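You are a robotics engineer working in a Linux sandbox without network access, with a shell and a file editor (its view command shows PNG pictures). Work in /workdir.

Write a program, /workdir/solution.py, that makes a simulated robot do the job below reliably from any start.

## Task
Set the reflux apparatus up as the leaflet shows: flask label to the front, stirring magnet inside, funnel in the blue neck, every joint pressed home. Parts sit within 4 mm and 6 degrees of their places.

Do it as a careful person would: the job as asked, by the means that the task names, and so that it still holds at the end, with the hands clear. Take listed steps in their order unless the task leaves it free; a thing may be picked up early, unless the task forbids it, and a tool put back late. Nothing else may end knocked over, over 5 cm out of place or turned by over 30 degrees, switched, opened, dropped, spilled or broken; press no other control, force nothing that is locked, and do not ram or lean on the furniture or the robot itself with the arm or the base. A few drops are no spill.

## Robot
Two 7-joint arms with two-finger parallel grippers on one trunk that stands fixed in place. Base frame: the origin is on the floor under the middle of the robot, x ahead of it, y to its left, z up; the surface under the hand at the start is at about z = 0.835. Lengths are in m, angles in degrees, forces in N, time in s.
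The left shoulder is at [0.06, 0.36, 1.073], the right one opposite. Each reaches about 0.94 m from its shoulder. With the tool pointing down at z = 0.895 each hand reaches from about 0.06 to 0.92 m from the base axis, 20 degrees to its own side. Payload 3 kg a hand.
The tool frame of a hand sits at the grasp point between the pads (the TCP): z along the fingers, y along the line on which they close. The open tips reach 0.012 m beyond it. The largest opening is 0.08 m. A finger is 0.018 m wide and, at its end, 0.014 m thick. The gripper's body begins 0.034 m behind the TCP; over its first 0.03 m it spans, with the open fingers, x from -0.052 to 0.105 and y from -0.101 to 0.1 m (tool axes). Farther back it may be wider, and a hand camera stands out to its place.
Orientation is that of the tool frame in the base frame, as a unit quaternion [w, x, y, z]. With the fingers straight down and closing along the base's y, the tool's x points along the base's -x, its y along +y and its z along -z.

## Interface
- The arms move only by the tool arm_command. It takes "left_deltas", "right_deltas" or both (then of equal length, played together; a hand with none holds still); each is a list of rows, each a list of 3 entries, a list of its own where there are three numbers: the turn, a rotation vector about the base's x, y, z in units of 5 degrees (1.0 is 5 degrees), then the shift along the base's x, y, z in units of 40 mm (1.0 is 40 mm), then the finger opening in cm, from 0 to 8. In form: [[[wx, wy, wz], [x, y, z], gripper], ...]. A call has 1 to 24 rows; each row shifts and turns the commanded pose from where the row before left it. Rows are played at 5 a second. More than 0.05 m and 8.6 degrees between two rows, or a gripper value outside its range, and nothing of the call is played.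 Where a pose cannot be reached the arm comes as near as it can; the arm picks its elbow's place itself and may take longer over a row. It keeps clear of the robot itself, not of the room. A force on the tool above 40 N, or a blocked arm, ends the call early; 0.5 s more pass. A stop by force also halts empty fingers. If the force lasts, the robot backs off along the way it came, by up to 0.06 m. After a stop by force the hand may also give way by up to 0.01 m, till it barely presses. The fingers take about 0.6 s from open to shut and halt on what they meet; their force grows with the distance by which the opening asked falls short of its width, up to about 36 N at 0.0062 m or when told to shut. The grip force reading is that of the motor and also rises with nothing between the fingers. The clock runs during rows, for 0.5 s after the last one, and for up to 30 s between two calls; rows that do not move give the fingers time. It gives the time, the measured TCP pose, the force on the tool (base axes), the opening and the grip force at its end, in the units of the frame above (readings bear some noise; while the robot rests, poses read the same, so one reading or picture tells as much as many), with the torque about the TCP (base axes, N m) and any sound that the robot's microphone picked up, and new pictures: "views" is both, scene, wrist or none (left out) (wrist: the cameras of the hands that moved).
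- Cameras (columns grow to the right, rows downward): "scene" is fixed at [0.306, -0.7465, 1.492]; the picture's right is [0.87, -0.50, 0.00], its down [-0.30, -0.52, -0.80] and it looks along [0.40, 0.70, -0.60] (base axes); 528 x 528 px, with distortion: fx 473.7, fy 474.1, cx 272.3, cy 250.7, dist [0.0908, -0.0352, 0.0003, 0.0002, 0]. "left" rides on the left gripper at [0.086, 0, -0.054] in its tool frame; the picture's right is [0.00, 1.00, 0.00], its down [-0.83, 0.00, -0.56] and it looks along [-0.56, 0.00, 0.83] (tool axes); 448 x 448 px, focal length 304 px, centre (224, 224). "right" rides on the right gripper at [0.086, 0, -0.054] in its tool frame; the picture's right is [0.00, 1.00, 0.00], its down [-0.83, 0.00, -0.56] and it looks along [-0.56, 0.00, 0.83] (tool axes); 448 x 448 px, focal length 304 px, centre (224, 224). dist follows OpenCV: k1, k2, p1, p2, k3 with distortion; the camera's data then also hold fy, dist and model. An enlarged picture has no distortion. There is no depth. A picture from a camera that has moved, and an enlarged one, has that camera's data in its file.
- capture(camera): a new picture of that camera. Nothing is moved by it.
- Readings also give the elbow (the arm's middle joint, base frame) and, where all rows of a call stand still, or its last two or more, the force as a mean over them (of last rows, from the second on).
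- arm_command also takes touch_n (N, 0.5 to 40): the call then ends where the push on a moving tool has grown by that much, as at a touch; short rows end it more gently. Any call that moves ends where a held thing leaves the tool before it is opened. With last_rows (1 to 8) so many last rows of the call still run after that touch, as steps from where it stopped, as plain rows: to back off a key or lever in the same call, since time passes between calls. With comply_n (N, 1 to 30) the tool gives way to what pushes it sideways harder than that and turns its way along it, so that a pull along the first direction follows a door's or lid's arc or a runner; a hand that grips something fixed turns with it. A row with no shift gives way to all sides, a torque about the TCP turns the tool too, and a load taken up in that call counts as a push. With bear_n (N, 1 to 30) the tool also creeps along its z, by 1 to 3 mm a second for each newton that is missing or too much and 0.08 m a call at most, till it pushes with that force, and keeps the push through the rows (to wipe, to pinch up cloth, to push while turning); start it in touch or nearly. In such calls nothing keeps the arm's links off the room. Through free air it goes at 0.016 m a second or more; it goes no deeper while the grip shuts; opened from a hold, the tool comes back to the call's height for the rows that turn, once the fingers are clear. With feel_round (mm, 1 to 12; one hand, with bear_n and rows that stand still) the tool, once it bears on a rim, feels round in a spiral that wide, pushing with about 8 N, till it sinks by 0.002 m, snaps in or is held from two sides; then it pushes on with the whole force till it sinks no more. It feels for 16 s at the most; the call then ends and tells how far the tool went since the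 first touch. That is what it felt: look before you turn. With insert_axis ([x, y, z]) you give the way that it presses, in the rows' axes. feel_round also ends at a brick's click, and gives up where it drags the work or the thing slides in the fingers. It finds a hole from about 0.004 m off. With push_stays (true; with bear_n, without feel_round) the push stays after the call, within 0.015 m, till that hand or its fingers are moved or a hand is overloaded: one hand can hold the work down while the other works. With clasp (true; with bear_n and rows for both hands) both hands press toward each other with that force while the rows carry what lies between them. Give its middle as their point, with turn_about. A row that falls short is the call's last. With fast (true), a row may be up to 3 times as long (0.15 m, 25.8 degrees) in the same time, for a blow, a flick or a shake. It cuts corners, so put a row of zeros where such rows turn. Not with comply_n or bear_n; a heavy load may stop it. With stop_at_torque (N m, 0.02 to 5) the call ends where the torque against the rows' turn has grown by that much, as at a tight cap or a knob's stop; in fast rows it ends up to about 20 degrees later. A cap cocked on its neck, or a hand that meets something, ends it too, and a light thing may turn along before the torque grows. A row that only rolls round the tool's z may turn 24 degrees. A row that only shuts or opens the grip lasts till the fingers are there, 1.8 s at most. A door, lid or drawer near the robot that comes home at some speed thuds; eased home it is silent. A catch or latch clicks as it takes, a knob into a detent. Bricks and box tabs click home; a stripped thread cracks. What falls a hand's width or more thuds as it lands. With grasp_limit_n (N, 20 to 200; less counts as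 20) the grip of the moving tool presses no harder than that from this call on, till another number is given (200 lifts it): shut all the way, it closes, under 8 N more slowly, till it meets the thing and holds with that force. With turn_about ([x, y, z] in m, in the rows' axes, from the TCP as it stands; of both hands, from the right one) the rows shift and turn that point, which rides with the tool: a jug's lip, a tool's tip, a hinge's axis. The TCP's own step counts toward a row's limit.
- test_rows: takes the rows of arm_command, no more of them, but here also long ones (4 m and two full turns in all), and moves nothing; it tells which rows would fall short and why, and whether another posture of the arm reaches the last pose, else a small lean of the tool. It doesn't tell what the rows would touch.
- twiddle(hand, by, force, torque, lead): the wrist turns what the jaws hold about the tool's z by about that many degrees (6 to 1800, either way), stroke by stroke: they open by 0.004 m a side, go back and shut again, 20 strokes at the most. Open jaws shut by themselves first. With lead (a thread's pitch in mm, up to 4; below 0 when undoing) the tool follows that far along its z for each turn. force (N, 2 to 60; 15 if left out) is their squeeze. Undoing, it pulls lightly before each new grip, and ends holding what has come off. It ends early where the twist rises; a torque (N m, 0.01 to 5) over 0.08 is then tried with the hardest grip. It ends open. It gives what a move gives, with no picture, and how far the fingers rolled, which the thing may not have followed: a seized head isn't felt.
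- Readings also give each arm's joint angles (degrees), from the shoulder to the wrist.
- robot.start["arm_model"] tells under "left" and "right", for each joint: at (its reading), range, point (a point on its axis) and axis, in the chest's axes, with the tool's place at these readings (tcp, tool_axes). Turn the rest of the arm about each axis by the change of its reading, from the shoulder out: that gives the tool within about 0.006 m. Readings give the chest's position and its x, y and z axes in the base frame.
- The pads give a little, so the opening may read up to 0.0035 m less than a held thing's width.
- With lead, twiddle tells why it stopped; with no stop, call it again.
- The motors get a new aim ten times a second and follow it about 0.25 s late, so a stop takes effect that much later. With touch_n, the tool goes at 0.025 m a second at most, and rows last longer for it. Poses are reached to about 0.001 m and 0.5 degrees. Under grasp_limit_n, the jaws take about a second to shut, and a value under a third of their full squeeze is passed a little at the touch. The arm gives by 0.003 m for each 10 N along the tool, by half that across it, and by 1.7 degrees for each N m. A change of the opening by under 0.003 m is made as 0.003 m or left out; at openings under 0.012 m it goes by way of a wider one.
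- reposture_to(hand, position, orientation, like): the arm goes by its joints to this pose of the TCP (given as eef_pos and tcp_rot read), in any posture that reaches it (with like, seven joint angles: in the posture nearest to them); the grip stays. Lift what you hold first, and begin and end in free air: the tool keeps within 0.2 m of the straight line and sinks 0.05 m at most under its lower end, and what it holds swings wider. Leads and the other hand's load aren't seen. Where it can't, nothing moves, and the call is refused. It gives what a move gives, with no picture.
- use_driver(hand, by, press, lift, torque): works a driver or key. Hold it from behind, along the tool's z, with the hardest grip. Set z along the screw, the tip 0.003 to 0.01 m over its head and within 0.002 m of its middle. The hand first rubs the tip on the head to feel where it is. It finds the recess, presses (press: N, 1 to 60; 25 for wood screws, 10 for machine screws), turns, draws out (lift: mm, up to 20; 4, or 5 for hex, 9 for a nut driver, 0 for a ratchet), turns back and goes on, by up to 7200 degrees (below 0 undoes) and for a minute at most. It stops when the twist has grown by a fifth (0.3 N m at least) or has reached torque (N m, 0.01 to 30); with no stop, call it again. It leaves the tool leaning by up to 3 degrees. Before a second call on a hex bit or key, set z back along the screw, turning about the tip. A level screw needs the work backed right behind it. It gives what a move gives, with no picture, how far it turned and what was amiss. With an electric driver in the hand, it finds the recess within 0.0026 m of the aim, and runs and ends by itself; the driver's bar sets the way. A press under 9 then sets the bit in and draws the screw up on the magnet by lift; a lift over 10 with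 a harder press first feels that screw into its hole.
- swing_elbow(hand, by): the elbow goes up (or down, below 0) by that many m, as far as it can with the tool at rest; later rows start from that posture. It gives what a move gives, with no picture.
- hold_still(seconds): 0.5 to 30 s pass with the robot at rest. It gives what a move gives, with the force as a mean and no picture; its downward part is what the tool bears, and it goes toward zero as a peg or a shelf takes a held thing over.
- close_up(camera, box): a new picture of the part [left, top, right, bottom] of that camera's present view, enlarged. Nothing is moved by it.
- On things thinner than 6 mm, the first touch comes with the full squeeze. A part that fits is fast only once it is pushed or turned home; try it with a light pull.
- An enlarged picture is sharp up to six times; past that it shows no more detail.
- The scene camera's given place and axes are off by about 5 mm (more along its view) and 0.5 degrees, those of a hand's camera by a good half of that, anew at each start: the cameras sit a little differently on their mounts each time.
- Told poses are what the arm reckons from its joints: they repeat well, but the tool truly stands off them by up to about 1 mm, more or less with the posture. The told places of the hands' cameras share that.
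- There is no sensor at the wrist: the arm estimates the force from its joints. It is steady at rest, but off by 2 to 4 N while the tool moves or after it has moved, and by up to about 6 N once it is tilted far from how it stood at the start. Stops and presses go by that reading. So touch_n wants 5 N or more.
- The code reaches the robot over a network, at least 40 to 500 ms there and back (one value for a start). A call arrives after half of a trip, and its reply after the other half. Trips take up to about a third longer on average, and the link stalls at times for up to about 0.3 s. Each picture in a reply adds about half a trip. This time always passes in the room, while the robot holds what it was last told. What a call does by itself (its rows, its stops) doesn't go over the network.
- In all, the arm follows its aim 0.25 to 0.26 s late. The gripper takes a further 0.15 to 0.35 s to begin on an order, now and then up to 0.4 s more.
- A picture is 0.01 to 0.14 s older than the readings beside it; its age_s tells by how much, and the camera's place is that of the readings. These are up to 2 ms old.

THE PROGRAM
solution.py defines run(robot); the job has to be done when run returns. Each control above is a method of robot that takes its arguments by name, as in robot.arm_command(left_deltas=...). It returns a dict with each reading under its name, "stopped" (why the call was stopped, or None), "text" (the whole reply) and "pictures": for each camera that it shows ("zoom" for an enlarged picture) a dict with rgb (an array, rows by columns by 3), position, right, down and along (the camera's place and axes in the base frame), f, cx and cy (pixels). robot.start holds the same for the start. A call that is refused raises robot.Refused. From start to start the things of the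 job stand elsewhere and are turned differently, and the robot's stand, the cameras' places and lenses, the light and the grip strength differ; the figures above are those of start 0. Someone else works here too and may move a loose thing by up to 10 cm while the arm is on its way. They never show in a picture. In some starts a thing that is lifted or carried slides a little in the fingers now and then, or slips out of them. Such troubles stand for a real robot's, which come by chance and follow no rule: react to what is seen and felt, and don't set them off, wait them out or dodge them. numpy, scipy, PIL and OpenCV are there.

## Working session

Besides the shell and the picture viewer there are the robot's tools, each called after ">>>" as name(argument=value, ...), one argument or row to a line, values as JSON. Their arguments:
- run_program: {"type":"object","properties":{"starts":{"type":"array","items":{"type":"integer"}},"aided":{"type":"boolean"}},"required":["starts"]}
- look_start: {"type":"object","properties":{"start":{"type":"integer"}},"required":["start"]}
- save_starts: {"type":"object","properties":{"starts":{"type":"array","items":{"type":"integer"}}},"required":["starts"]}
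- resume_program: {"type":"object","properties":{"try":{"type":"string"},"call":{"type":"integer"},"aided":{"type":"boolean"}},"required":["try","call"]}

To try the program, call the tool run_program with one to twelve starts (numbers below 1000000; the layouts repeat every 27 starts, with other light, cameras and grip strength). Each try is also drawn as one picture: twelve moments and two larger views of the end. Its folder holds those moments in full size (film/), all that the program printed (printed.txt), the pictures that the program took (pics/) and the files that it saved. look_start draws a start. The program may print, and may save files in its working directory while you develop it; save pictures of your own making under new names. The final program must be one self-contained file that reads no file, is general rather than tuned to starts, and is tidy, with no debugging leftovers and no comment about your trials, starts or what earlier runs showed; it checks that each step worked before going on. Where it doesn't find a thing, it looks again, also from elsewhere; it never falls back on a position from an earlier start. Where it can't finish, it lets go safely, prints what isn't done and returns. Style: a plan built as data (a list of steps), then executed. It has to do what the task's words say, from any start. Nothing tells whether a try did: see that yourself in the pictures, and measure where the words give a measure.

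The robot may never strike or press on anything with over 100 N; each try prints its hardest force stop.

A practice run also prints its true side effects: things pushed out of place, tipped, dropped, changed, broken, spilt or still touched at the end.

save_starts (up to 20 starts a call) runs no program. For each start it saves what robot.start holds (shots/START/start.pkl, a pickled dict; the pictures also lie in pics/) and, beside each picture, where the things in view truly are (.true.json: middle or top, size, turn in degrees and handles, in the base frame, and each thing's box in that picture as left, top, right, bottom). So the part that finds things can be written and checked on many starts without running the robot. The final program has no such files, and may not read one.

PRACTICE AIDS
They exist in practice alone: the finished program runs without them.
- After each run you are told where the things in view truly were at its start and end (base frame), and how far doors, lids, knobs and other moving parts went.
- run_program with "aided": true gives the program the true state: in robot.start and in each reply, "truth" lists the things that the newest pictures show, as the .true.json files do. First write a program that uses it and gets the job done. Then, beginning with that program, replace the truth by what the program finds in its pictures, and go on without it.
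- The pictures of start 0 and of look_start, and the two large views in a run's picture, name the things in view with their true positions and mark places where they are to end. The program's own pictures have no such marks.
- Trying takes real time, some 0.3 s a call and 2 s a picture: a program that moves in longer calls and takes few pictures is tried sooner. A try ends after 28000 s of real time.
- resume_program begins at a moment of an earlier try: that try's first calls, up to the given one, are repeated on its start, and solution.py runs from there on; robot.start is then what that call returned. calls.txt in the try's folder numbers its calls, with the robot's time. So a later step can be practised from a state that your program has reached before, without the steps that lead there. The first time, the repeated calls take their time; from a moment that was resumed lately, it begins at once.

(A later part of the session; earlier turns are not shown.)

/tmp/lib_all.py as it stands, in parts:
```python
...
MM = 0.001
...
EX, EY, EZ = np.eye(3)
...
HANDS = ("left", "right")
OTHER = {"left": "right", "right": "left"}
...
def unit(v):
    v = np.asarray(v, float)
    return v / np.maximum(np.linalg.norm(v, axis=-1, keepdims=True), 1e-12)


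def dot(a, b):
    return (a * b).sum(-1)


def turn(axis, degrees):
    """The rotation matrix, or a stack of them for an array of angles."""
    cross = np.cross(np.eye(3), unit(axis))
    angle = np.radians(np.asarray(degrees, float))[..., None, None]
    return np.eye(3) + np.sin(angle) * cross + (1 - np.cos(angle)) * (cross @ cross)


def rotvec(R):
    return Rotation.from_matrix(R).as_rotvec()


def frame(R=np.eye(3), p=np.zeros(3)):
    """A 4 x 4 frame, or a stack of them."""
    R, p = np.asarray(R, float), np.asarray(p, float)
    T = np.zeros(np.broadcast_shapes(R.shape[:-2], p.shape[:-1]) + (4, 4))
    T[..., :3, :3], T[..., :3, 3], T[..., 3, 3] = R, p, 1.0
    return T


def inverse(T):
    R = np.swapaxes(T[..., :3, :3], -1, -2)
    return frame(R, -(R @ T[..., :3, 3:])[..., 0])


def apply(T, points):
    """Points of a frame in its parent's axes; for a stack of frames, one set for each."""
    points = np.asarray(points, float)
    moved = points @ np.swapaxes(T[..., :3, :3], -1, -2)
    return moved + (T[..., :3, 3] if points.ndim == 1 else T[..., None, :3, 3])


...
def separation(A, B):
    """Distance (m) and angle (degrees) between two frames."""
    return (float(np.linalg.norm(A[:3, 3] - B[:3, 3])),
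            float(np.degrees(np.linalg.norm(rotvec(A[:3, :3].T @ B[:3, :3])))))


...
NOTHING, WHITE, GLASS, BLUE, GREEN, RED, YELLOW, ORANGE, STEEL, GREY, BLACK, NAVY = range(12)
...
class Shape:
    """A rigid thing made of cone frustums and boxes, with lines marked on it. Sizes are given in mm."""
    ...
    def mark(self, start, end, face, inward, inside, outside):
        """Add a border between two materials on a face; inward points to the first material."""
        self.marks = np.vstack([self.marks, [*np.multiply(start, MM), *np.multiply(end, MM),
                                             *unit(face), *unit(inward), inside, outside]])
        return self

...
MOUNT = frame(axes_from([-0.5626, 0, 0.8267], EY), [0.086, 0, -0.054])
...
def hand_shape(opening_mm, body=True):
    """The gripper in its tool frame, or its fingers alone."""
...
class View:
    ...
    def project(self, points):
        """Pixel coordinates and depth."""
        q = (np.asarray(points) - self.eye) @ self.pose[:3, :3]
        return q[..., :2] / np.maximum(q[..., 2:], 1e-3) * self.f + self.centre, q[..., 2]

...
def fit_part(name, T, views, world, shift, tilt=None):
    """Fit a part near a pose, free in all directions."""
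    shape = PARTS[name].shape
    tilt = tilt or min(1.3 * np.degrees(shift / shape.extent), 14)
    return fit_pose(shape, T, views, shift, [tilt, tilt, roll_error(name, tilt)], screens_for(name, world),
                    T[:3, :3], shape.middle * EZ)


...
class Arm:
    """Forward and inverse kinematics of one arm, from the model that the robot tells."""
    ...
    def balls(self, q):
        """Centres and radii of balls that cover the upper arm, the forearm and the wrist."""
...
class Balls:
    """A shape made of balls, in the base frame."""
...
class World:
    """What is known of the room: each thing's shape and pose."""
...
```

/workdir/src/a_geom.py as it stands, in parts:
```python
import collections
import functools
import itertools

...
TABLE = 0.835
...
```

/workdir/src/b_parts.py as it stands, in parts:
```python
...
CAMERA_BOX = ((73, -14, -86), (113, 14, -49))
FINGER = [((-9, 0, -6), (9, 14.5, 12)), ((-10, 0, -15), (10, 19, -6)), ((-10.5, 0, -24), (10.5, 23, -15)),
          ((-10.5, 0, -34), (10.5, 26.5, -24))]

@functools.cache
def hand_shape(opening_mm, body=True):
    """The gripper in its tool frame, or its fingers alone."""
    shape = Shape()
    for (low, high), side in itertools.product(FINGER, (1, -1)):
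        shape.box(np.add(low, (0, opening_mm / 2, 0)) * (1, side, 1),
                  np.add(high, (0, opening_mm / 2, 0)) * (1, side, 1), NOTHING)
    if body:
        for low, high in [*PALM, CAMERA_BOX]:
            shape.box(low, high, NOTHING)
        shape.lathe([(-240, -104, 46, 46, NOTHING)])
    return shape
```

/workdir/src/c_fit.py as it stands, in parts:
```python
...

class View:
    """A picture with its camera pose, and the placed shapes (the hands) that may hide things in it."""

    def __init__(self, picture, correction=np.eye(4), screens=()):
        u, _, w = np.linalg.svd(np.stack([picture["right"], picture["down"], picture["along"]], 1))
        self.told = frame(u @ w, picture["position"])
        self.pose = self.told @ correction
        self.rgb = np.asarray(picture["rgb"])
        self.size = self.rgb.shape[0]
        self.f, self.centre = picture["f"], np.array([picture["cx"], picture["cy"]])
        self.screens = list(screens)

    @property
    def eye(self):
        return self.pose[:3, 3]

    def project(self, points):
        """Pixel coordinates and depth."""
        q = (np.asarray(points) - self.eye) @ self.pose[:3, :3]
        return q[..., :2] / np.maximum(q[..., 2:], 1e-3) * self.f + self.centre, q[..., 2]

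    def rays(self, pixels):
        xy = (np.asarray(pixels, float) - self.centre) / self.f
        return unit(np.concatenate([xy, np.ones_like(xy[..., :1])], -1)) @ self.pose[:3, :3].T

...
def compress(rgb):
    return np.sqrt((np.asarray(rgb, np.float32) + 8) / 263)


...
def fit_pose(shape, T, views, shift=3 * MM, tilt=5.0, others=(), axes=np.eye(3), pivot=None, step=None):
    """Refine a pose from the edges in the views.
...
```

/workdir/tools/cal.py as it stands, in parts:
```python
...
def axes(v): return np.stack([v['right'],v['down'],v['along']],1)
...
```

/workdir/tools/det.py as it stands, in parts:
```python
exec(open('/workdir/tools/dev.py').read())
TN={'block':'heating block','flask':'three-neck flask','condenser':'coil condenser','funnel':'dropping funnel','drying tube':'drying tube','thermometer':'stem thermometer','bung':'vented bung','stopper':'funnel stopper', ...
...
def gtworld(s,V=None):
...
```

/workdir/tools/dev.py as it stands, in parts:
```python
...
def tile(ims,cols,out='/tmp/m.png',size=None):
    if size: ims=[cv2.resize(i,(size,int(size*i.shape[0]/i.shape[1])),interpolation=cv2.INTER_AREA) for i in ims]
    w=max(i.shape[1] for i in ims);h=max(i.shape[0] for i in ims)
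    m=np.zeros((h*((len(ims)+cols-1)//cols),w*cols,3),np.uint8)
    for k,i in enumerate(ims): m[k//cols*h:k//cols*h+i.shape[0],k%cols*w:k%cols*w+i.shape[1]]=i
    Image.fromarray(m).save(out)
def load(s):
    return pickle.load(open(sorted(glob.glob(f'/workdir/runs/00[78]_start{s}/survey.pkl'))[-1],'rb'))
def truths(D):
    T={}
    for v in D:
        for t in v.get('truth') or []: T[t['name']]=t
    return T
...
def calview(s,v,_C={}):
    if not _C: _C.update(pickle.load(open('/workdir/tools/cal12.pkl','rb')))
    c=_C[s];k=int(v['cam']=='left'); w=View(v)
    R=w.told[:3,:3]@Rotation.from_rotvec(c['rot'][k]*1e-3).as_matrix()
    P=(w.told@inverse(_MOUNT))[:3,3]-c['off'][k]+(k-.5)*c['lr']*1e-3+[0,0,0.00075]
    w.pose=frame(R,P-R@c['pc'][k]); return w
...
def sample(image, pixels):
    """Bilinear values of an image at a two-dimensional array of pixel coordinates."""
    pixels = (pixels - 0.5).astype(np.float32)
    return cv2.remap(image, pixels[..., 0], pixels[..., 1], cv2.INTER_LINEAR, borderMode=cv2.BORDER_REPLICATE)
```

View /tmp/m.png

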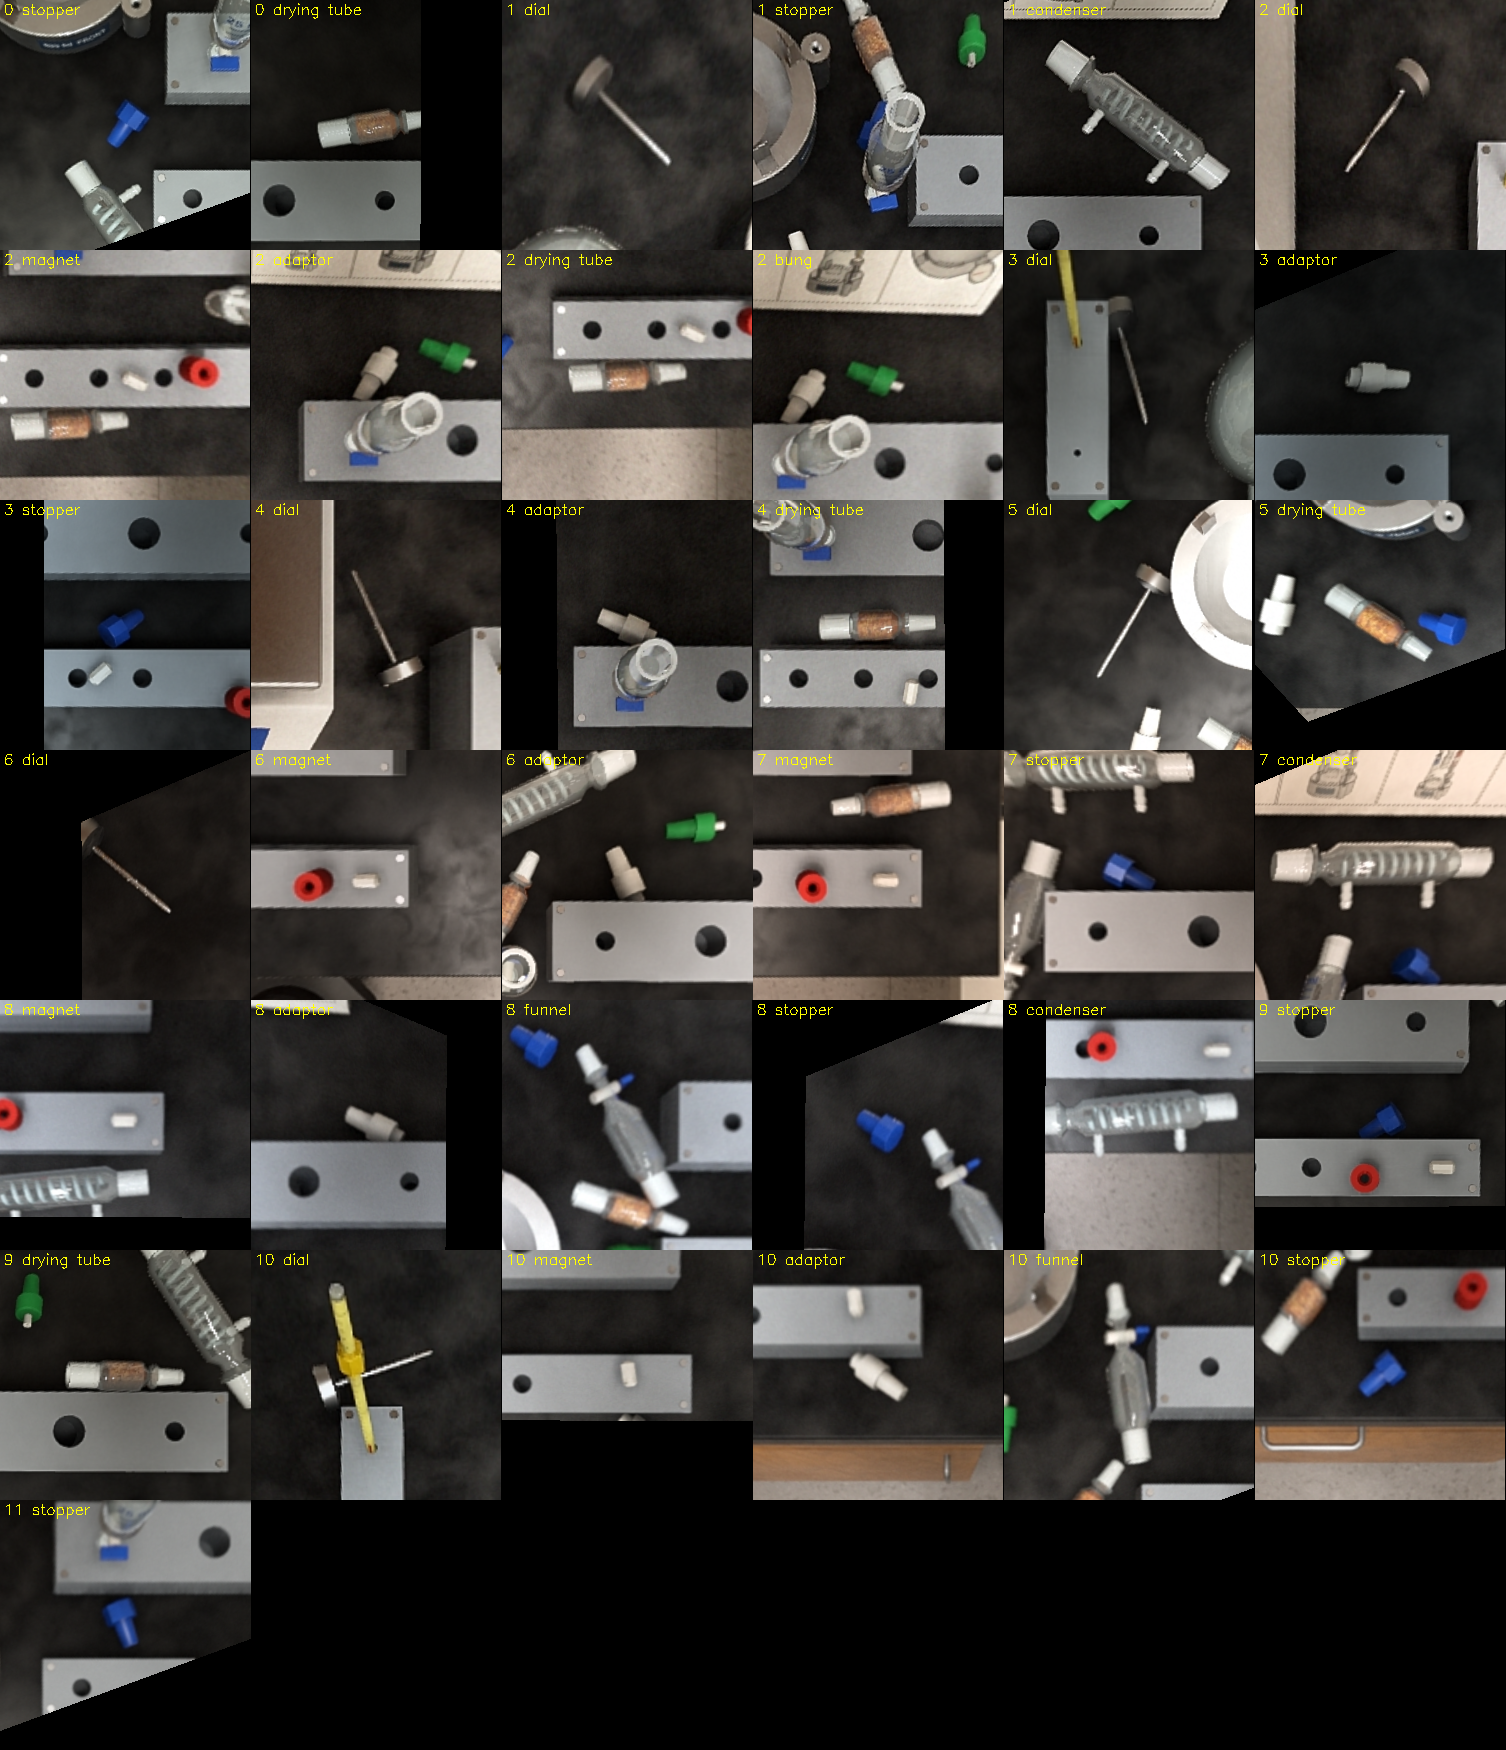

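```bash
cd /workdir && python3 - <<'E'
s=open('src/c_fit.py').read()
a=s.index("class View:");b=s.index("    @property\n    def eye")
s=s[:a]+'''class Lens:
    """How a hand's camera truly sits: its turn from the told axes, and the TCP's place in its own axes."""

    def __init__(self, turn=np.eye(3), tcp=inverse(MOUNT)[:3, 3]):
        self.turn, self.tcp = turn, tcp

    def pose(self, told_axes, tcp):
        R = told_axes @ self.turn
        return frame(R, tcp - R @ self.tcp)


class View:
    """A picture with its camera's pose, and the placed shapes (the hands) that may hide things in it."""

    def __init__(self, picture, tcp=np.zeros(3), lens=Lens(), screens=()):
        u, _, w = np.linalg.svd(np.stack([picture["right"], picture["down"], picture["along"]], 1))
        self.told_axes, self.tcp = u @ w, tcp
        self.pose = lens.pose(self.told_axes, tcp)
        self.rgb = np.asarray(picture["rgb"])
        self.size = self.rgb.shape[0]
        self.f, self.centre = picture["f"], np.array([picture["cx"], picture["cy"]])
        self.screens = list(screens)

'''+s[b:]
s+='''

# ---------------------------------------------------------------- camera calibration

def find_tcp(close_ups, opening):
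    """The TCP's place in a camera's axes, from the lines where the black pads meet the grey fingers."""
    lines, half = Shape(), opening / MM / 2
    for side in (1, -1):
        lines.mark((8.5, side * (half + 9.45), -4), (8.5, side * (half + 9.45), 8), EX, -side * EY, BLACK, GREY)
        lines.mark((-7.5, side * (half + 8.04), -5.65), (7.5, side * (half + 8.04), -5.65), (0.5, 0, -1), EZ, BLACK, GREY)
    lines.bounds = -np.array([9, half + 10, 8]) * MM, np.array([9, half + 10, 8]) * MM
    for view in close_ups:
        view.pose, view.screens = np.eye(4), []
    return fit_pose(lines, inverse(MOUNT), close_ups, 2 * MM, 0.2, pivot=np.zeros(3), step=0.5 * MM)


def matched_rays(views):
    """Rays (camera axes) of the features that two views share, with the numbers of the views."""
    sift, features, matches = cv2.SIFT_create(2000, contrastThreshold=0.01, enable_precise_upscale=True), [], []
    for view in views:
        mask = np.full((view.size,) * 2, 255, np.uint8)
        mask[290:, :130] = mask[290:, 318:] = 0
        points, marks = sift.detectAndCompute((compress(view.rgb).mean(2) * 250).astype(np.uint8), mask)
        small = [k for k, point in enumerate(points) if point.size < 12]
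        features.append((view.rays(np.reshape([points[k].pt for k in small], (-1, 2)) + 0.5),
                         marks[small] if small else None))
    for i, j in itertools.combinations(range(len(views)), 2):
        if min(len(features[i][0]), len(features[j][0])) < 10:
            continue
        pairs = [(a.queryIdx, a.trainIdx) for a, b in cv2.BFMatcher().knnMatch(features[i][1], features[j][1], k=2)
                 if a.distance < 0.8 * b.distance]
        a, b = (features[k][0][column] for k, column in zip((i, j), np.reshape(pairs, (-1, 2)).astype(int).T))
        normal, base = np.cross(a, b), views[j].eye - views[i].eye
        reach = np.array([dot(np.cross(base, ray), normal) / (dot(normal, normal) + 1e-12) for ray in (b, a)])
        good = (abs(unit(normal) @ base) < 0.012) & (reach > 0.15).all(0) & (reach < 0.9).all(0)
        matches += [(i, j, u @ views[i].pose[:3, :3], v @ views[j].pose[:3, :3], r)
                    for u, v, r in zip(a[good], b[good], np.hypot(*reach)[good])]
    return [np.array(column) for column in zip(*matches)]


def find_turns(views, lenses):
    """The turn of each hand's camera that makes the rays to common features meet; views: (hand, view)."""
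    hands = np.array([HANDS.index(hand) for hand, _ in views])
    told, tcps = (np.array([getattr(view, key) for _, view in views]) for key in ("told_axes", "tcp"))
    offsets = np.array([lenses[hand].tcp for hand, _ in views])
    i, j, a, b, reach = matched_rays([view for _, view in views])

    def misses(x, scale):
        R = told @ Rotation.from_rotvec(x[:6].reshape(2, 3)[hands] * 1e-3).as_matrix()
        eyes = tcps - (R @ offsets[..., None])[..., 0] + (hands[:, None] - 0.5) * x[6:] * MM
        normal = unit(np.cross((R[i] @ a[..., None])[..., 0], (R[j] @ b[..., None])[..., 0]))
        miss = dot(normal, eyes[j] - eyes[i]) / reach * 304 / scale
        return np.r_[np.sign(miss) * np.sqrt(np.log1p(miss * miss)) * scale / 0.4, x[:6] / 5, x[6:]]

    x = np.zeros(9)
    for scale in (3, 1, 0.5):
        x = least_squares(misses, x, args=(scale,)).x
    return dict(zip(HANDS, Rotation.from_rotvec(x[:6].reshape(2, 3) * 1e-3).as_matrix()))
'''
open('src/c_fit.py','w').write(s)
s=open('tools/dev.py').read()
s=s.replace("w=View(v)\n    R=w.told[:3,:3]@","w=View(v);w.told=frame(w.told_axes,v['position'])\n    R=w.told[:3,:3]@")
open('tools/dev.py','w').write(s)
E
cat > src/h_rig.py <<'E'


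# ---------------------------------------------------------------- the robot

OPEN = 0.08
FINGER_BOXES = ([10, 290, 160, 440], [288, 290, 438, 440])


class Trouble(Exception):
    """Something did not go as planned; the step may be tried again."""


class Rig:
    """The robot's readings, cameras and plain motions."""

    def __init__(self, robot):
        self.robot, self.readings = robot, dict(robot.start)
        self.arms = {hand: Arm(robot.start, hand) for hand in HANDS}
        self.lenses = {hand: Lens() for hand in HANDS}
        self.aim = {hand: self.tool(hand) for hand in HANDS}
        self.jaws = {hand: OPEN for hand in HANDS}

    def call(self, control, **arguments):
        reply = getattr(self.robot, control)(**arguments)
        self.readings.update(reply)
        return reply

    def tool(self, hand):
        w, x, y, z = self.readings[hand + "_tcp_rot"]
        return frame(Rotation.from_quat([x, y, z, w]).as_matrix(), self.readings[hand + "_eef_pos"])

    def joints(self, hand):
        return np.array(self.readings[hand + "_joint angles"], float)

    def width(self, hand):
        return self.readings[hand + "_grip_width"]

    def force(self, hand):
        return np.array(self.readings[hand + "_ft_force"], float)

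    def body(self, hand):
        """One arm and its hand as things to keep clear of."""
        return {hand + " arm": (Balls(*self.arms[hand].balls(self.joints(hand))), np.eye(4)),
                hand + " hand": (hand_shape(2 * round(self.width(hand) / MM / 2)), self.tool(hand))}

    def move(self, hand, goal, step=0.02, rest=0, **options):
        """Move the tool in a straight line, by so far in a row, and then rest for some rows. Gives the last reply."""
        start = self.aim[hand]
        distance, angle = separation(start, goal)
        count = int(max(1, np.ceil(distance / step), np.ceil(angle / (200 * step))))
        spin = np.degrees(rotvec(goal[:3, :3] @ start[:3, :3].T)) / 5 / count
        shift = (goal[:3, 3] - start[:3, 3]) / 0.04 / count
        rows = [[spin.tolist(), shift.tolist(), self.jaws[hand] * 100]] * count + self.still(hand) * rest
        for first in range(0, len(rows), 24):
            reply = self.call("arm_command", **{hand + "_deltas": rows[first:first + 24]}, **options)
            if reply["stopped"]:
                self.aim[hand] = self.tool(hand)
                return reply
        self.aim[hand] = goal
        return reply

    def still(self, hand):
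        return [[[0, 0, 0], [0, 0, 0], self.jaws[hand] * 100]]

    def grip(self, hand, opening):
        """Open or shut the fingers and give their opening."""
        self.jaws[hand] = float(np.clip(opening, 0, OPEN))
        self.call("arm_command", **{hand + "_deltas": self.still(hand) * 3})
        return self.width(hand)

    def travel(self, hand, path, goal):
        """Follow a path of postures by the joints, in legs that keep close to it, and end at the goal."""
        arm, at = self.arms[hand], 0
        while at < len(path) - 1:
            to = at + 1
            while to < len(path) - 1 and self.straight(arm, path[at:to + 2]):
                to += 1
            pose = goal if to == len(path) - 1 else arm.pose(path[to])
            try:
                reply = self.call("reposture_to", hand=hand, position=pose[:3, 3].tolist(), like=path[to].tolist(),
                                  orientation=np.roll(Rotation.from_matrix(pose[:3, :3]).as_quat(), 1).tolist())
            except self.robot.Refused as refusal:
                raise Trouble(f"the {hand} arm could not go its way ({refusal})")
            self.aim[hand] = self.tool(hand) if reply["stopped"] else pose
            if reply["stopped"]:
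                raise Trouble(f"the {hand} arm was stopped on its way ({reply['stopped']})")
            at = to

    @staticmethod
    def straight(arm, path):
        """Whether turning the joints evenly from the first posture to the last stays near the ones between."""
        span = path[-1] - path[0]
        even = path[0] + np.clip((path - path[0]) @ span / (span @ span + 1e-9), 0, 1)[:, None] * span
        corners = np.array([(0, 0, 0.05), (0.1, 0.1, -0.06), (0.1, -0.1, -0.06)])
        stray = np.linalg.norm(apply(arm.pose(even), corners) - apply(arm.pose(path), corners), axis=-1)
        return abs(span).max() < 60 and stray.max() < 7 * MM

    def look(self, hand, centre=None, radius=0.0, box=None):
        """A view from a hand's camera: the whole picture, or a close-up of a box or of a ball in the room."""
        if centre is not None:
            x, y, depth = apply(inverse(self.tool(hand) @ MOUNT), centre)
            half = int(np.clip(304 * radius / max(depth, 0.02), 38, 224))
            u, v = np.clip(np.array([x, y]) * 304 / max(depth, 0.02) + 224, half, 448 - half).astype(int).tolist()
            box = [u - half, v - half, u + half, v + half] if half < 200 else None
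        if box:
            picture = self.call("close_up", camera=hand, box=box)["pictures"]["zoom"]
        else:
            picture = self.call("capture", camera=hand)["pictures"][hand]
        fingers = hand_shape(round(self.width(hand) / MM), False), self.tool(hand)
        return View(picture, self.tool(hand)[:3, 3], self.lenses[hand], [fingers, *self.body(OTHER[hand]).values()])

    def calibrate(self, views):
        """Find how the hands' cameras truly sit, and set the given views (hand, view) right."""
        for hand in HANDS:
            fit = find_tcp([self.look(hand, box=box) for box in FINGER_BOXES], self.width(hand))
            if fit.quality > 0.4:
                self.lenses[hand].tcp = fit.pose[:3, 3]
        for hand, R in find_turns(views, self.lenses).items():
            self.lenses[hand].turn = R
        for hand, view in views:
            view.pose = self.lenses[hand].pose(view.told_axes, view.tcp)
E
cat > /tmp/t.py <<'E'
__name__='x'
exec(open('/workdir/tools/det.py').read())
C=pickle.load(open('/workdir/tools/cal12.pkl','rb'))
for s in range(0,12):
    D=load(s);L={h:Lens() for h in HANDS};t0=time.time();o=''
    if s==0: print(D[1].keys())
    for h in HANDS:
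        Z=[View(v) for v in D if v['tag']=='finger' and v['cam']==h][:2]
        f=find_tcp(Z,0.0799);L[h].tcp=f.pose[:3,3];o+=' q%.2f %s'%(f.quality,(f.pose[:3,3]-C[s]['pc'][int(h=='left')])*1e3)
    V=[(v['cam'],View(v,np.array(v['pose'][0]))) for v in D if v['tag']=='survey']
    R=find_turns(V,L)
    print(s,o,[rotvec(R[h])*1e3-C[s]['rot'][int(h=='left')] for h in HANDS],'%.1f'%(time.time()-t0))
E
OMP_NUM_THREADS=1 python3 -W ignore /tmp/t.py
```

```text
dict_keys(['position', 'right', 'down', 'along', 'f', 'cx', 'cy', 'age_s', 'rgb', 'tag', 'cam', 'pose', 'q', 'w', 'truth'])
0  q0.96 [-0.015 -0.439  0.627] q0.97 [ 0.089 -0.38   0.648] [array([ 2.143,  0.81 , -1.9  ]), array([ 0.755,  1.123, -1.016])] 1.6
1  q0.93 [-0.054 -0.409  0.583] q0.98 [ 0.058 -0.381  0.583] [array([ 1.024, -2.219, -1.402]), array([ 1.732, -0.092,  0.454])] 2.2
2  q0.96 [-0.01  -0.434  0.495] q0.97 [ 0.126 -0.434  0.517] [array([ 0.554, -1.353, -0.772]), array([0.708, 2.325, 0.478])] 2.7
3  q0.66 [ 0.033 -0.224  0.31 ] q0.97 [ 0.1   -0.407  0.567] [array([5.258, 4.479, 1.528]), array([1.848, 0.399, 0.512])] 1.2
4  q0.95 [ 0.011 -0.375  0.651] q0.97 [-0.014 -0.359  0.667] [array([ 0.819, -0.154, -1.71 ]), array([0.59 , 0.335, 0.359])] 1.8
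5  q0.65 [-0.026 -6.335 -3.491] q0.97 [ 0.027 -0.404  0.576] [array([23.647, -2.078,  1.224]), array([ 1.167, -0.504,  1.028])] 1.5
6  q0.89 [-0.053 -0.445  0.495] q0.97 [ 0.092 -0.442  0.491] [array([ 2.213, -0.715,  0.229]), array([1.673, 1.115, 0.588])] 1.4
7  q0.93 [-0.092 -0.397  0.577] q0.97 [ 0.016 -0.415  0.62 ] [array([ 0.43 , -1.776, -1.207]), array([-0.486,  0.228,  0.293])] 2.5
8  q0.95 [ 0.034 -0.377  0.655] q0.95 [ 0.1   -0.374  0.654] [array([ 2.487,  1.455, -0.868]), array([ 1.196,  0.553, -0.236])] 2.1
9  q0.92 [ 0.069 -0.377  0.658] q0.98 [-0.025 -0.362  0.665] [array([0.846, 0.917, 0.393]), array([ 0.72 ,  0.421, -0.468])] 1.6
10  q0.96 [ 0.028 -0.435  0.494] q0.42 [ 2.511 -5.035  0.563] [array([1.828, 1.839, 0.009]), array([10.6  ,  6.237,  1.388])] 2.2
11  q0.93 [ 0.021 -0.407  0.569] q0.94 [-0.04  -0.419  0.57 ] [array([-0.128,  1.145, -0.076]), array([ 1.754, -0.544,  0.787])] 1.9
```

```bash
cd /workdir && cat > /tmp/t.py <<'E'
__name__='x'
exec(open('/workdir/tools/det.py').read())
C=pickle.load(open('/workdir/tools/cal12.pkl','rb'))
ims=[]
for s in range(0,12):
    D=load(s);o=''
    for h in HANDS:
        o+=' %s %s'%((C[s]['pc'][int(h=='left')]-inverse(MOUNT)[:3,3])*1e3,C[s]['rot'][int(h=='left')])
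        if (s,h) in((3,'left'),(5,'left'),(10,'right'),(0,'left')): ims+=[v['rgb'] for v in D if v['tag']=='finger' and v['cam']==h][:2]
    print(s,o)
tile(ims,4,size=330)
E
OMP_NUM_THREADS=1 python3 -W ignore /tmp/t.py
```

```text
0  [ 0.059  0.339 -3.033] [-3.581 -1.325 -2.549] [ 1.464  1.862 -4.701] [-5.462 -2.289  4.237]
1  [ 2.014  0.242 -4.577] [-3.598  0.338 -0.506] [ 2.483 -0.136 -0.051] [ 3.057 -2.94  -3.706]
2  [-0.112  0.426  0.333] [-1.364  1.394  0.717] [1.953 0.316 2.545] [-2.208 -2.933 -6.165]
3  [-0.15  -3.791  1.621] [-4.722  4.19   5.828] [ 1.061  0.364 -3.692] [-1.511 -5.724 -4.477]
4  [ 0.846 -2.333  0.256] [-4.368 -2.099  0.939] [0.245 0.183 5.148] [2.041 2.978 0.547]
5  [1.952 3.867 3.74 ] [-1.588 -2.084 -5.231] [ 1.101  0.942 -2.514] [-1.908  0.273  1.521]
6  [ 1.314 -1.675 -0.79 ] [-3.239  0.162 -2.66 ] [ 1.911  4.357 -1.756] [ 1.504 -3.727 -0.212]
7  [-1.049  0.4    1.021] [ 1.537  1.213 -3.655] [ 2.26  -2.902  2.633] [ 3.566 -2.242 -3.992]
8  [ 2.207 -1.827  3.738] [-4.466 -3.853 -2.154] [ 2.066  0.263 -0.705] [-0.059 -3.871  4.972]
9  [-0.139  0.771  0.6  ] [-3.744 -2.439  4.589] [-2.119  1.433  3.995] [3.659 3.078 0.027]
10  [ 0.786 -1.342 -2.051] [-0.79  -2.846 -1.939] [-3.231  4.887 -1.284] [ 2.041  2.061 -0.758]
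11  [-1.298 -1.652  1.352] [-1.474  0.223  2.592] [-1.721  0.152 -4.742] [-6.194  4.237 -1.199]
```

View /tmp/m.png

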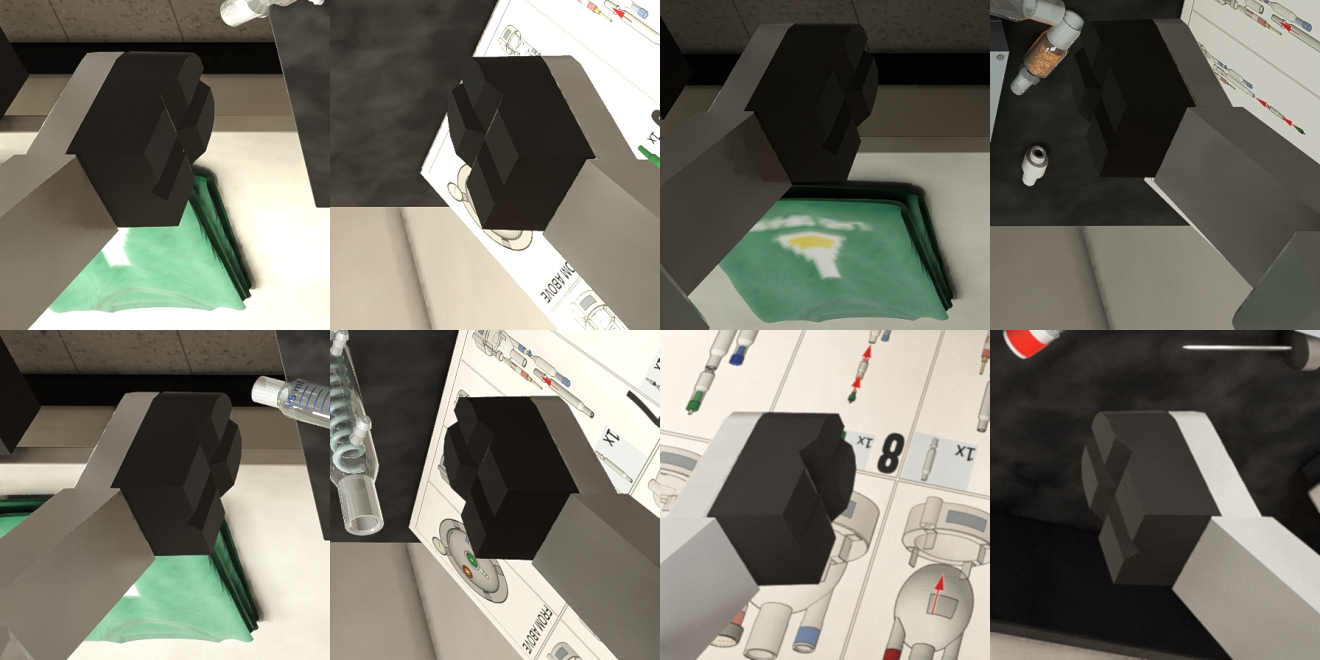

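```bash
cd /workdir && python3 - <<'E'
s=open('src/c_fit.py').read()
s=s.replace("        self.told_axes, self.tcp = u @ w, tcp\n","        self.told_axes, self.told_eye, self.tcp = u @ w, np.array(picture[\"position\"]), tcp\n")
s=s.replace("def find_tcp(close_ups, opening):","def find_tcp(views, close_ups, opening):")
s=s.replace('''    for view in close_ups:
        view.pose, view.screens = np.eye(4), []
    return fit_pose(lines, inverse(MOUNT), close_ups, 2 * MM, 0.2, pivot=np.zeros(3), step=0.5 * MM)
''','''    T = frame(MOUNT[:3, :3].T, np.mean([(view.tcp - view.told_eye) @ view.told_axes for view in views], 0))
    for group, shift in ((views + close_ups, 1.8 * MM), (close_ups, 0.6 * MM)):
        bare = [copy.copy(view) for view in group]
        for view in bare:
            view.pose, view.screens = np.eye(4), []
        T = fit_pose(lines, T, bare, shift, 0.2, pivot=np.zeros(3), step=0.5 * MM).pose
    return T[:3, 3]
''')
open('src/c_fit.py','w').write(s)
s=open('src/a_geom.py').read()
s=s.replace("import collections\n","import collections\nimport copy\n")
open('src/a_geom.py','w').write(s)
s=open('src/h_rig.py').read()
s=s.replace('''            fit = find_tcp([self.look(hand, box=box) for box in FINGER_BOXES], self.width(hand))
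            if fit.quality > 0.4:
                self.lenses[hand].tcp = fit.pose[:3, 3]
''','''            self.lenses[hand].tcp = find_tcp([view for side, view in views if side == hand],
                                             [self.look(hand, box=box) for box in FINGER_BOXES], self.width(hand))
''')
open('src/h_rig.py','w').write(s)
E
cat > /tmp/t.py <<'E'
__name__='x'
exec(open('/workdir/tools/det.py').read())
C=pickle.load(open('/workdir/tools/cal12.pkl','rb'))
for s in range(0,12):
    D=load(s);L={h:Lens() for h in HANDS};t0=time.time();o=''
    V=[(v['cam'],View(v,np.array(v['pose'][0]))) for v in D if v['tag']=='survey']
    for h in HANDS:
        Z=[View(v) for v in D if v['tag']=='finger' and v['cam']==h][:2]
        L[h].tcp=find_tcp([v for k,v in V if k==h],Z,0.0799);o+=' %s'%((L[h].tcp-C[s]['pc'][int(h=='left')])*1e3)
    R=find_turns(V,L)
    for h in HANDS: L[h].turn=R[h]
    for h,v in V: v.pose=L[h].pose(v.told_axes,v.tcp)
    W,G=gtworld(s);T=truths(D);VV=[v for h,v in V]
    f=fit_pose(FURNITURE['racks'],W.pose('racks'),VV,1.5*MM,0.02,step=0.012)
    e=[apply(fit_part(n,G[n],VV,World(),1*MM).pose,PARTS[n].shape.middle)-T[TN[n]]['centre'] for n in('sleeve','adaptor','bung','drying tube','stopper')]
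    print(s,o,'racks z %.2f'%((f.pose[2,3]-TABLE)*1e3),np.mean(e,0)*1e3,np.std(e,0)*1e3)
E
OMP_NUM_THREADS=1 python3 -W ignore /tmp/t.py
```

```text
0  [-0.051 -0.438  0.627] [ 0.108 -0.378  0.647] racks z 0.14 [-0.05   0.117  0.071] [0.479 0.249 0.528]
1  [-0.115 -0.404  0.589] [ 0.045 -0.385  0.583] racks z 0.53 [0.196 0.856 0.942] [0.281 0.319 0.548]
2  [-0.055 -0.433  0.496] [ 0.122 -0.432  0.52 ] racks z 0.36 [0.295 2.067 0.396] [0.406 0.528 0.582]
3  [-2.461  1.227  4.751] [ 0.111 -0.41   0.565] racks z 0.13 [-0.972 -0.644  0.51 ] [0.368 0.131 0.497]
4  [-0.023 -0.375  0.655] [ 0.016 -0.356  0.672] racks z 0.30 [ 0.031 -0.865  0.284] [0.311 0.35  0.288]
5  [-2.371 -2.097 -3.607] [ 0.067 -0.405  0.573] racks z 0.17 [-0.45  -0.041 -0.871] [0.667 0.499 0.496]
6  [-0.053 -0.445  0.496] [ 0.114 -0.443  0.489] racks z -0.63 [-0.433  0.611 -0.672] [0.371 0.379 0.733]
7  [-0.115 -0.396  0.579] [ 0.046 -0.42   0.617] racks z 0.49 [0.722 0.126 0.182] [0.203 0.193 0.754]
8  [ 0.031 -0.378  0.658] [ 0.106 -0.374  0.654] racks z 0.91 [-0.146 -0.549  0.663] [0.405 0.252 0.655]
9  [ 0.038 -0.373  0.661] [ 0.021 -0.362  0.669] racks z 0.44 [-0.042 -0.722  0.171] [0.261 0.21  0.287]
10  [-0.018 -0.437  0.494] [ 0.035 -0.449  0.498] racks z 0.70 [0.291 0.544 0.189] [0.599 0.386 0.799]
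11  [-0.006 -0.408  0.57 ] [ 0.014 -0.418  0.573] racks z 1.14 [-0.439  0.177  0.579] [0.481 0.48  0.98 ]
```

```bash
cd /workdir && cat > /tmp/t.py <<'E'
__name__='x'
exec(open('/workdir/tools/det.py').read())
acc=[[],[]]
for s in (0,1,2,4,6,7,8,9,10,11):
    D=load(s)
    V=[(v['cam'],View(v,np.array(v['pose'][0]))) for v in D if v['tag']=='survey']
    for h in HANDS:
        Z=[View(v) for v in D if v['tag']=='finger' and v['cam']==h][:2]
        p=find_tcp([v for k,v in V if k==h],Z,0.0799);T=frame(MOUNT[:3,:3].T,p)
        for z,side in zip(Z,(-1,1)):
            z.pose=np.eye(4)
            Y,ZZ=np.meshgrid(np.arange(-5,30,.05),np.arange(18,-30,-.05))
            P=apply(T,np.stack([8.5+0*Y,side*(Y+39.95),ZZ],-1).reshape(-1,3)*MM)
            im=sample(compress(z.rgb).mean(2),z.project(P)[0].reshape(*Y.shape,2))
            g=np.hypot(cv2.Sobel(cv2.GaussianBlur(im,(0,0),2),cv2.CV_32F,1,0),cv2.Sobel(cv2.GaussianBlur(im,(0,0),2),cv2.CV_32F,0,1))
            acc[side>0].append(np.minimum(g,0.1))
ims=[]
for a in acc:
    im=np.mean(a,0);im=cv2.cvtColor((np.clip(im/im.max()*255,0,255)).astype(np.uint8),cv2.COLOR_GRAY2RGB)
    for y in range(-5,30,5):
        for z in range(-25,18,5):
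            cv2.circle(im,(int((y+5)*20),int((18-z)*20)),2,(255,0,0),-1)
            if y==0 or z==0: cv2.putText(im,'%d,%d'%(y,z),(int((y+5)*20)+3,int((18-z)*20)),0,0.4,(255,255,0))
    ims.append(im)
tile(ims,2)
E
OMP_NUM_THREADS=1 python3 -W ignore /tmp/t.py
```

```text
(no output)
```

View /tmp/m.png

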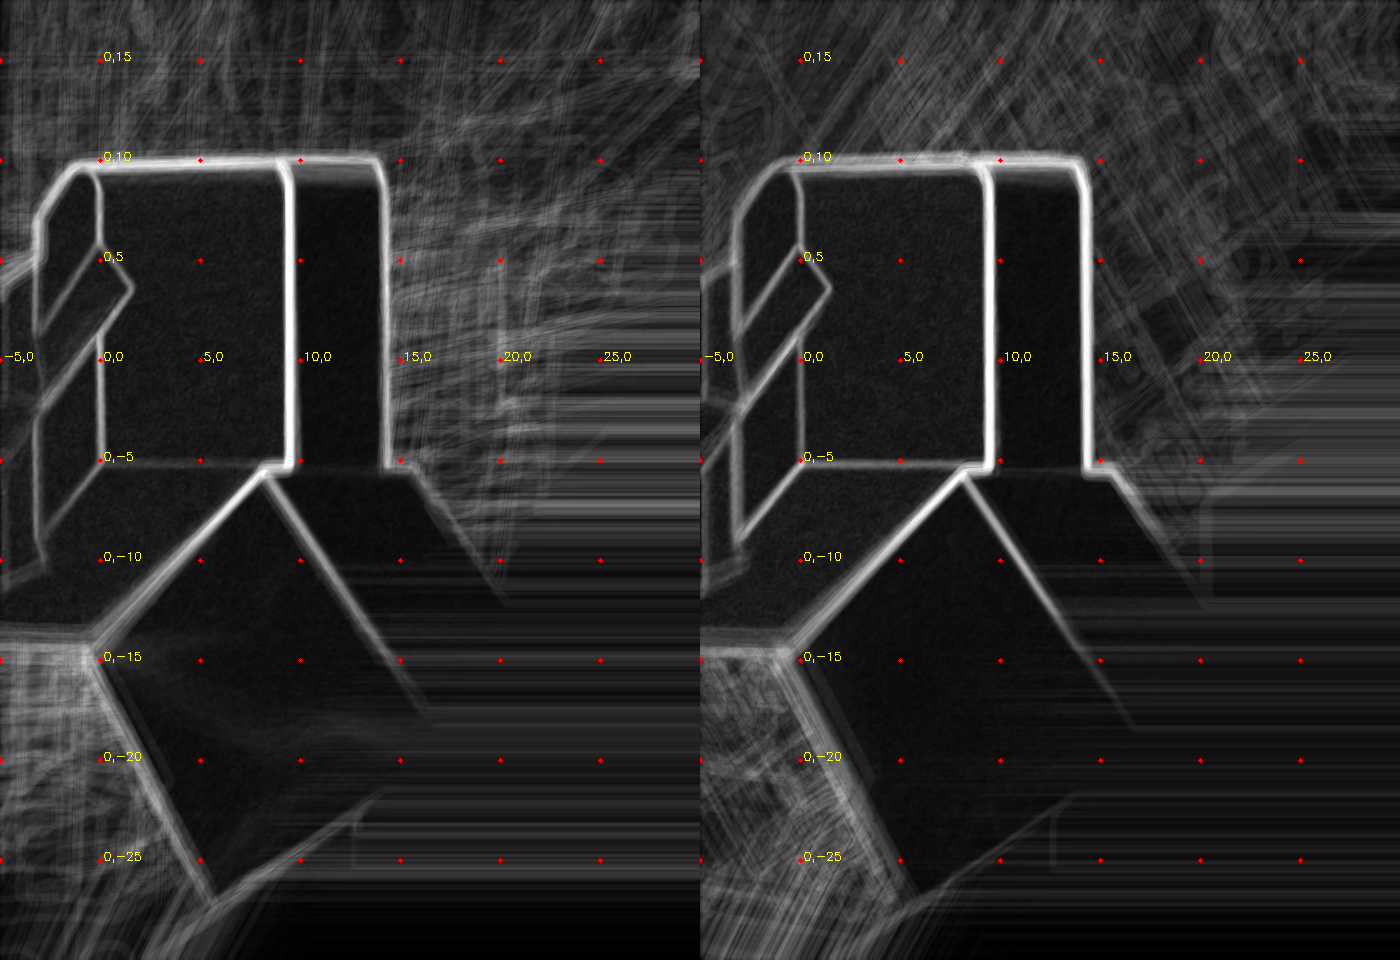

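```bash
cd /workdir && python3 - <<'E'
s=open('src/c_fit.py').read()
a=s.index("    lines, half = Shape(), opening");b=s.index("    lines.bounds")
s=s[:a]+'''    lines, half = Shape(), opening / MM / 2
    for side, (start, end, face, inward, *materials) in itertools.product((1, -1), FINGER_LINES):
        lines.mark(*(np.add(point, (0, half, 0)) * (1, side, 1) for point in (start, end)), face,
                   np.multiply(inward, (1, side, 1)), *materials)
'''+s[b:]
s=s.replace('from the lines where the black pads meet the grey fingers.','from the lines that show on the fingers.')
open('src/c_fit.py','w').write(s)
s=open('src/b_parts.py').read()
a=s.index("FINGER = [");b=s.index("@functools.cache\ndef hand_shape")
s=s[:a]+'''FINGER = [((-8.7, 0, -6), (8.7, 14.4, 11)), ((-6, 0, 11), (6, 14, 12)), ((-10, 0, -34), (10, 14.4, -6)),
          ((-10.5, 14.4, -34), (10.5, 26.5, -21))]
FINGER_LINES = [((8.5, 9.45, -4), (8.5, 9.45, 8), EX, -EY, BLACK, GREY),
                ((-7.5, 8.04, -5.65), (7.5, 8.04, -5.65), (0.5, 0, -1), EZ, BLACK, GREY),
                ((8.5, 14.25, -4), (8.5, 14.25, 8), EX, -EY, GREY, NOTHING),
                ((8.5, 0, 9.85), (8.5, 8, 9.85), EX, -EZ, BLACK, NOTHING)]


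'''+s[b:]
s=s.replace('''    if body:
        for low''','''    for side in (1, -1):
        shape.box((-10, 0, -19), (10, -10 * side, 0), NOTHING, turn(EX, 35 * side), (0, side * (opening_mm / 2 + 15.7), -5.5))
    if body:
        for low''')
open('src/b_parts.py','w').write(s)
E
cat > /tmp/t.py <<'E'
__name__='x'
exec(open('/workdir/tools/det.py').read())
C=pickle.load(open('/workdir/tools/cal12.pkl','rb'))
P=FINGER_POINTS[FINGER_POINTS[:,1]>0]*1e3;print(len(FINGER_POINTS),[(z,P[abs(P[:,2]-z)<2,1].max().round(1)) for z in (12,-5,-11,-16,-21)])
for s in range(0,12):
    D=load(s);o=''
    V=[(v['cam'],View(v,np.array(v['pose'][0]))) for v in D if v['tag']=='survey']
    for h in HANDS:
        Z=[View(v) for v in D if v['tag']=='finger' and v['cam']==h][:2]
        o+=' %s'%((find_tcp([v for k,v in V if k==h],Z,0.0799)-C[s]['pc'][int(h=='left')])*1e3)
    print(s,o)
E
OMP_NUM_THREADS=1 python3 -W ignore /tmp/t.py
```

```text
310 [(12, np.float64(14.4)), (-5, np.float64(15.7)), (-11, np.float64(19.3)), (-16, np.float64(23.0)), (-21, np.float64(26.6))]
0  [-0.028 -0.457  0.619] [ 0.088 -0.428  0.622]
1  [-0.051 -0.472  0.564] [ 0.036 -0.388  0.564]
2  [-0.052 -0.425  0.474] [ 0.109 -0.463  0.479]
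3  [-2.48   1.246  4.73 ] [ 0.114 -0.433  0.539]
4  [-0.022 -0.373  0.639] [ 0.009 -0.358  0.64 ]
5  [-2.3   -1.931 -3.615] [ 0.009 -0.466  0.532]
6  [-0.039 -0.464  0.439] [ 0.074 -0.536  0.437]
7  [-0.079 -0.457  0.554] [ 0.027 -0.413  0.587]
8  [ 0.028 -0.364  0.636] [ 0.026 -0.415  0.615]
9  [ 0.071 -0.407  0.638] [ 0.02  -0.368  0.658]
10  [-0.007 -0.444  0.486] [-0.005 -0.536  0.442]
11  [ 0.004 -0.419  0.545] [-0.045 -0.484  0.52 ]
```

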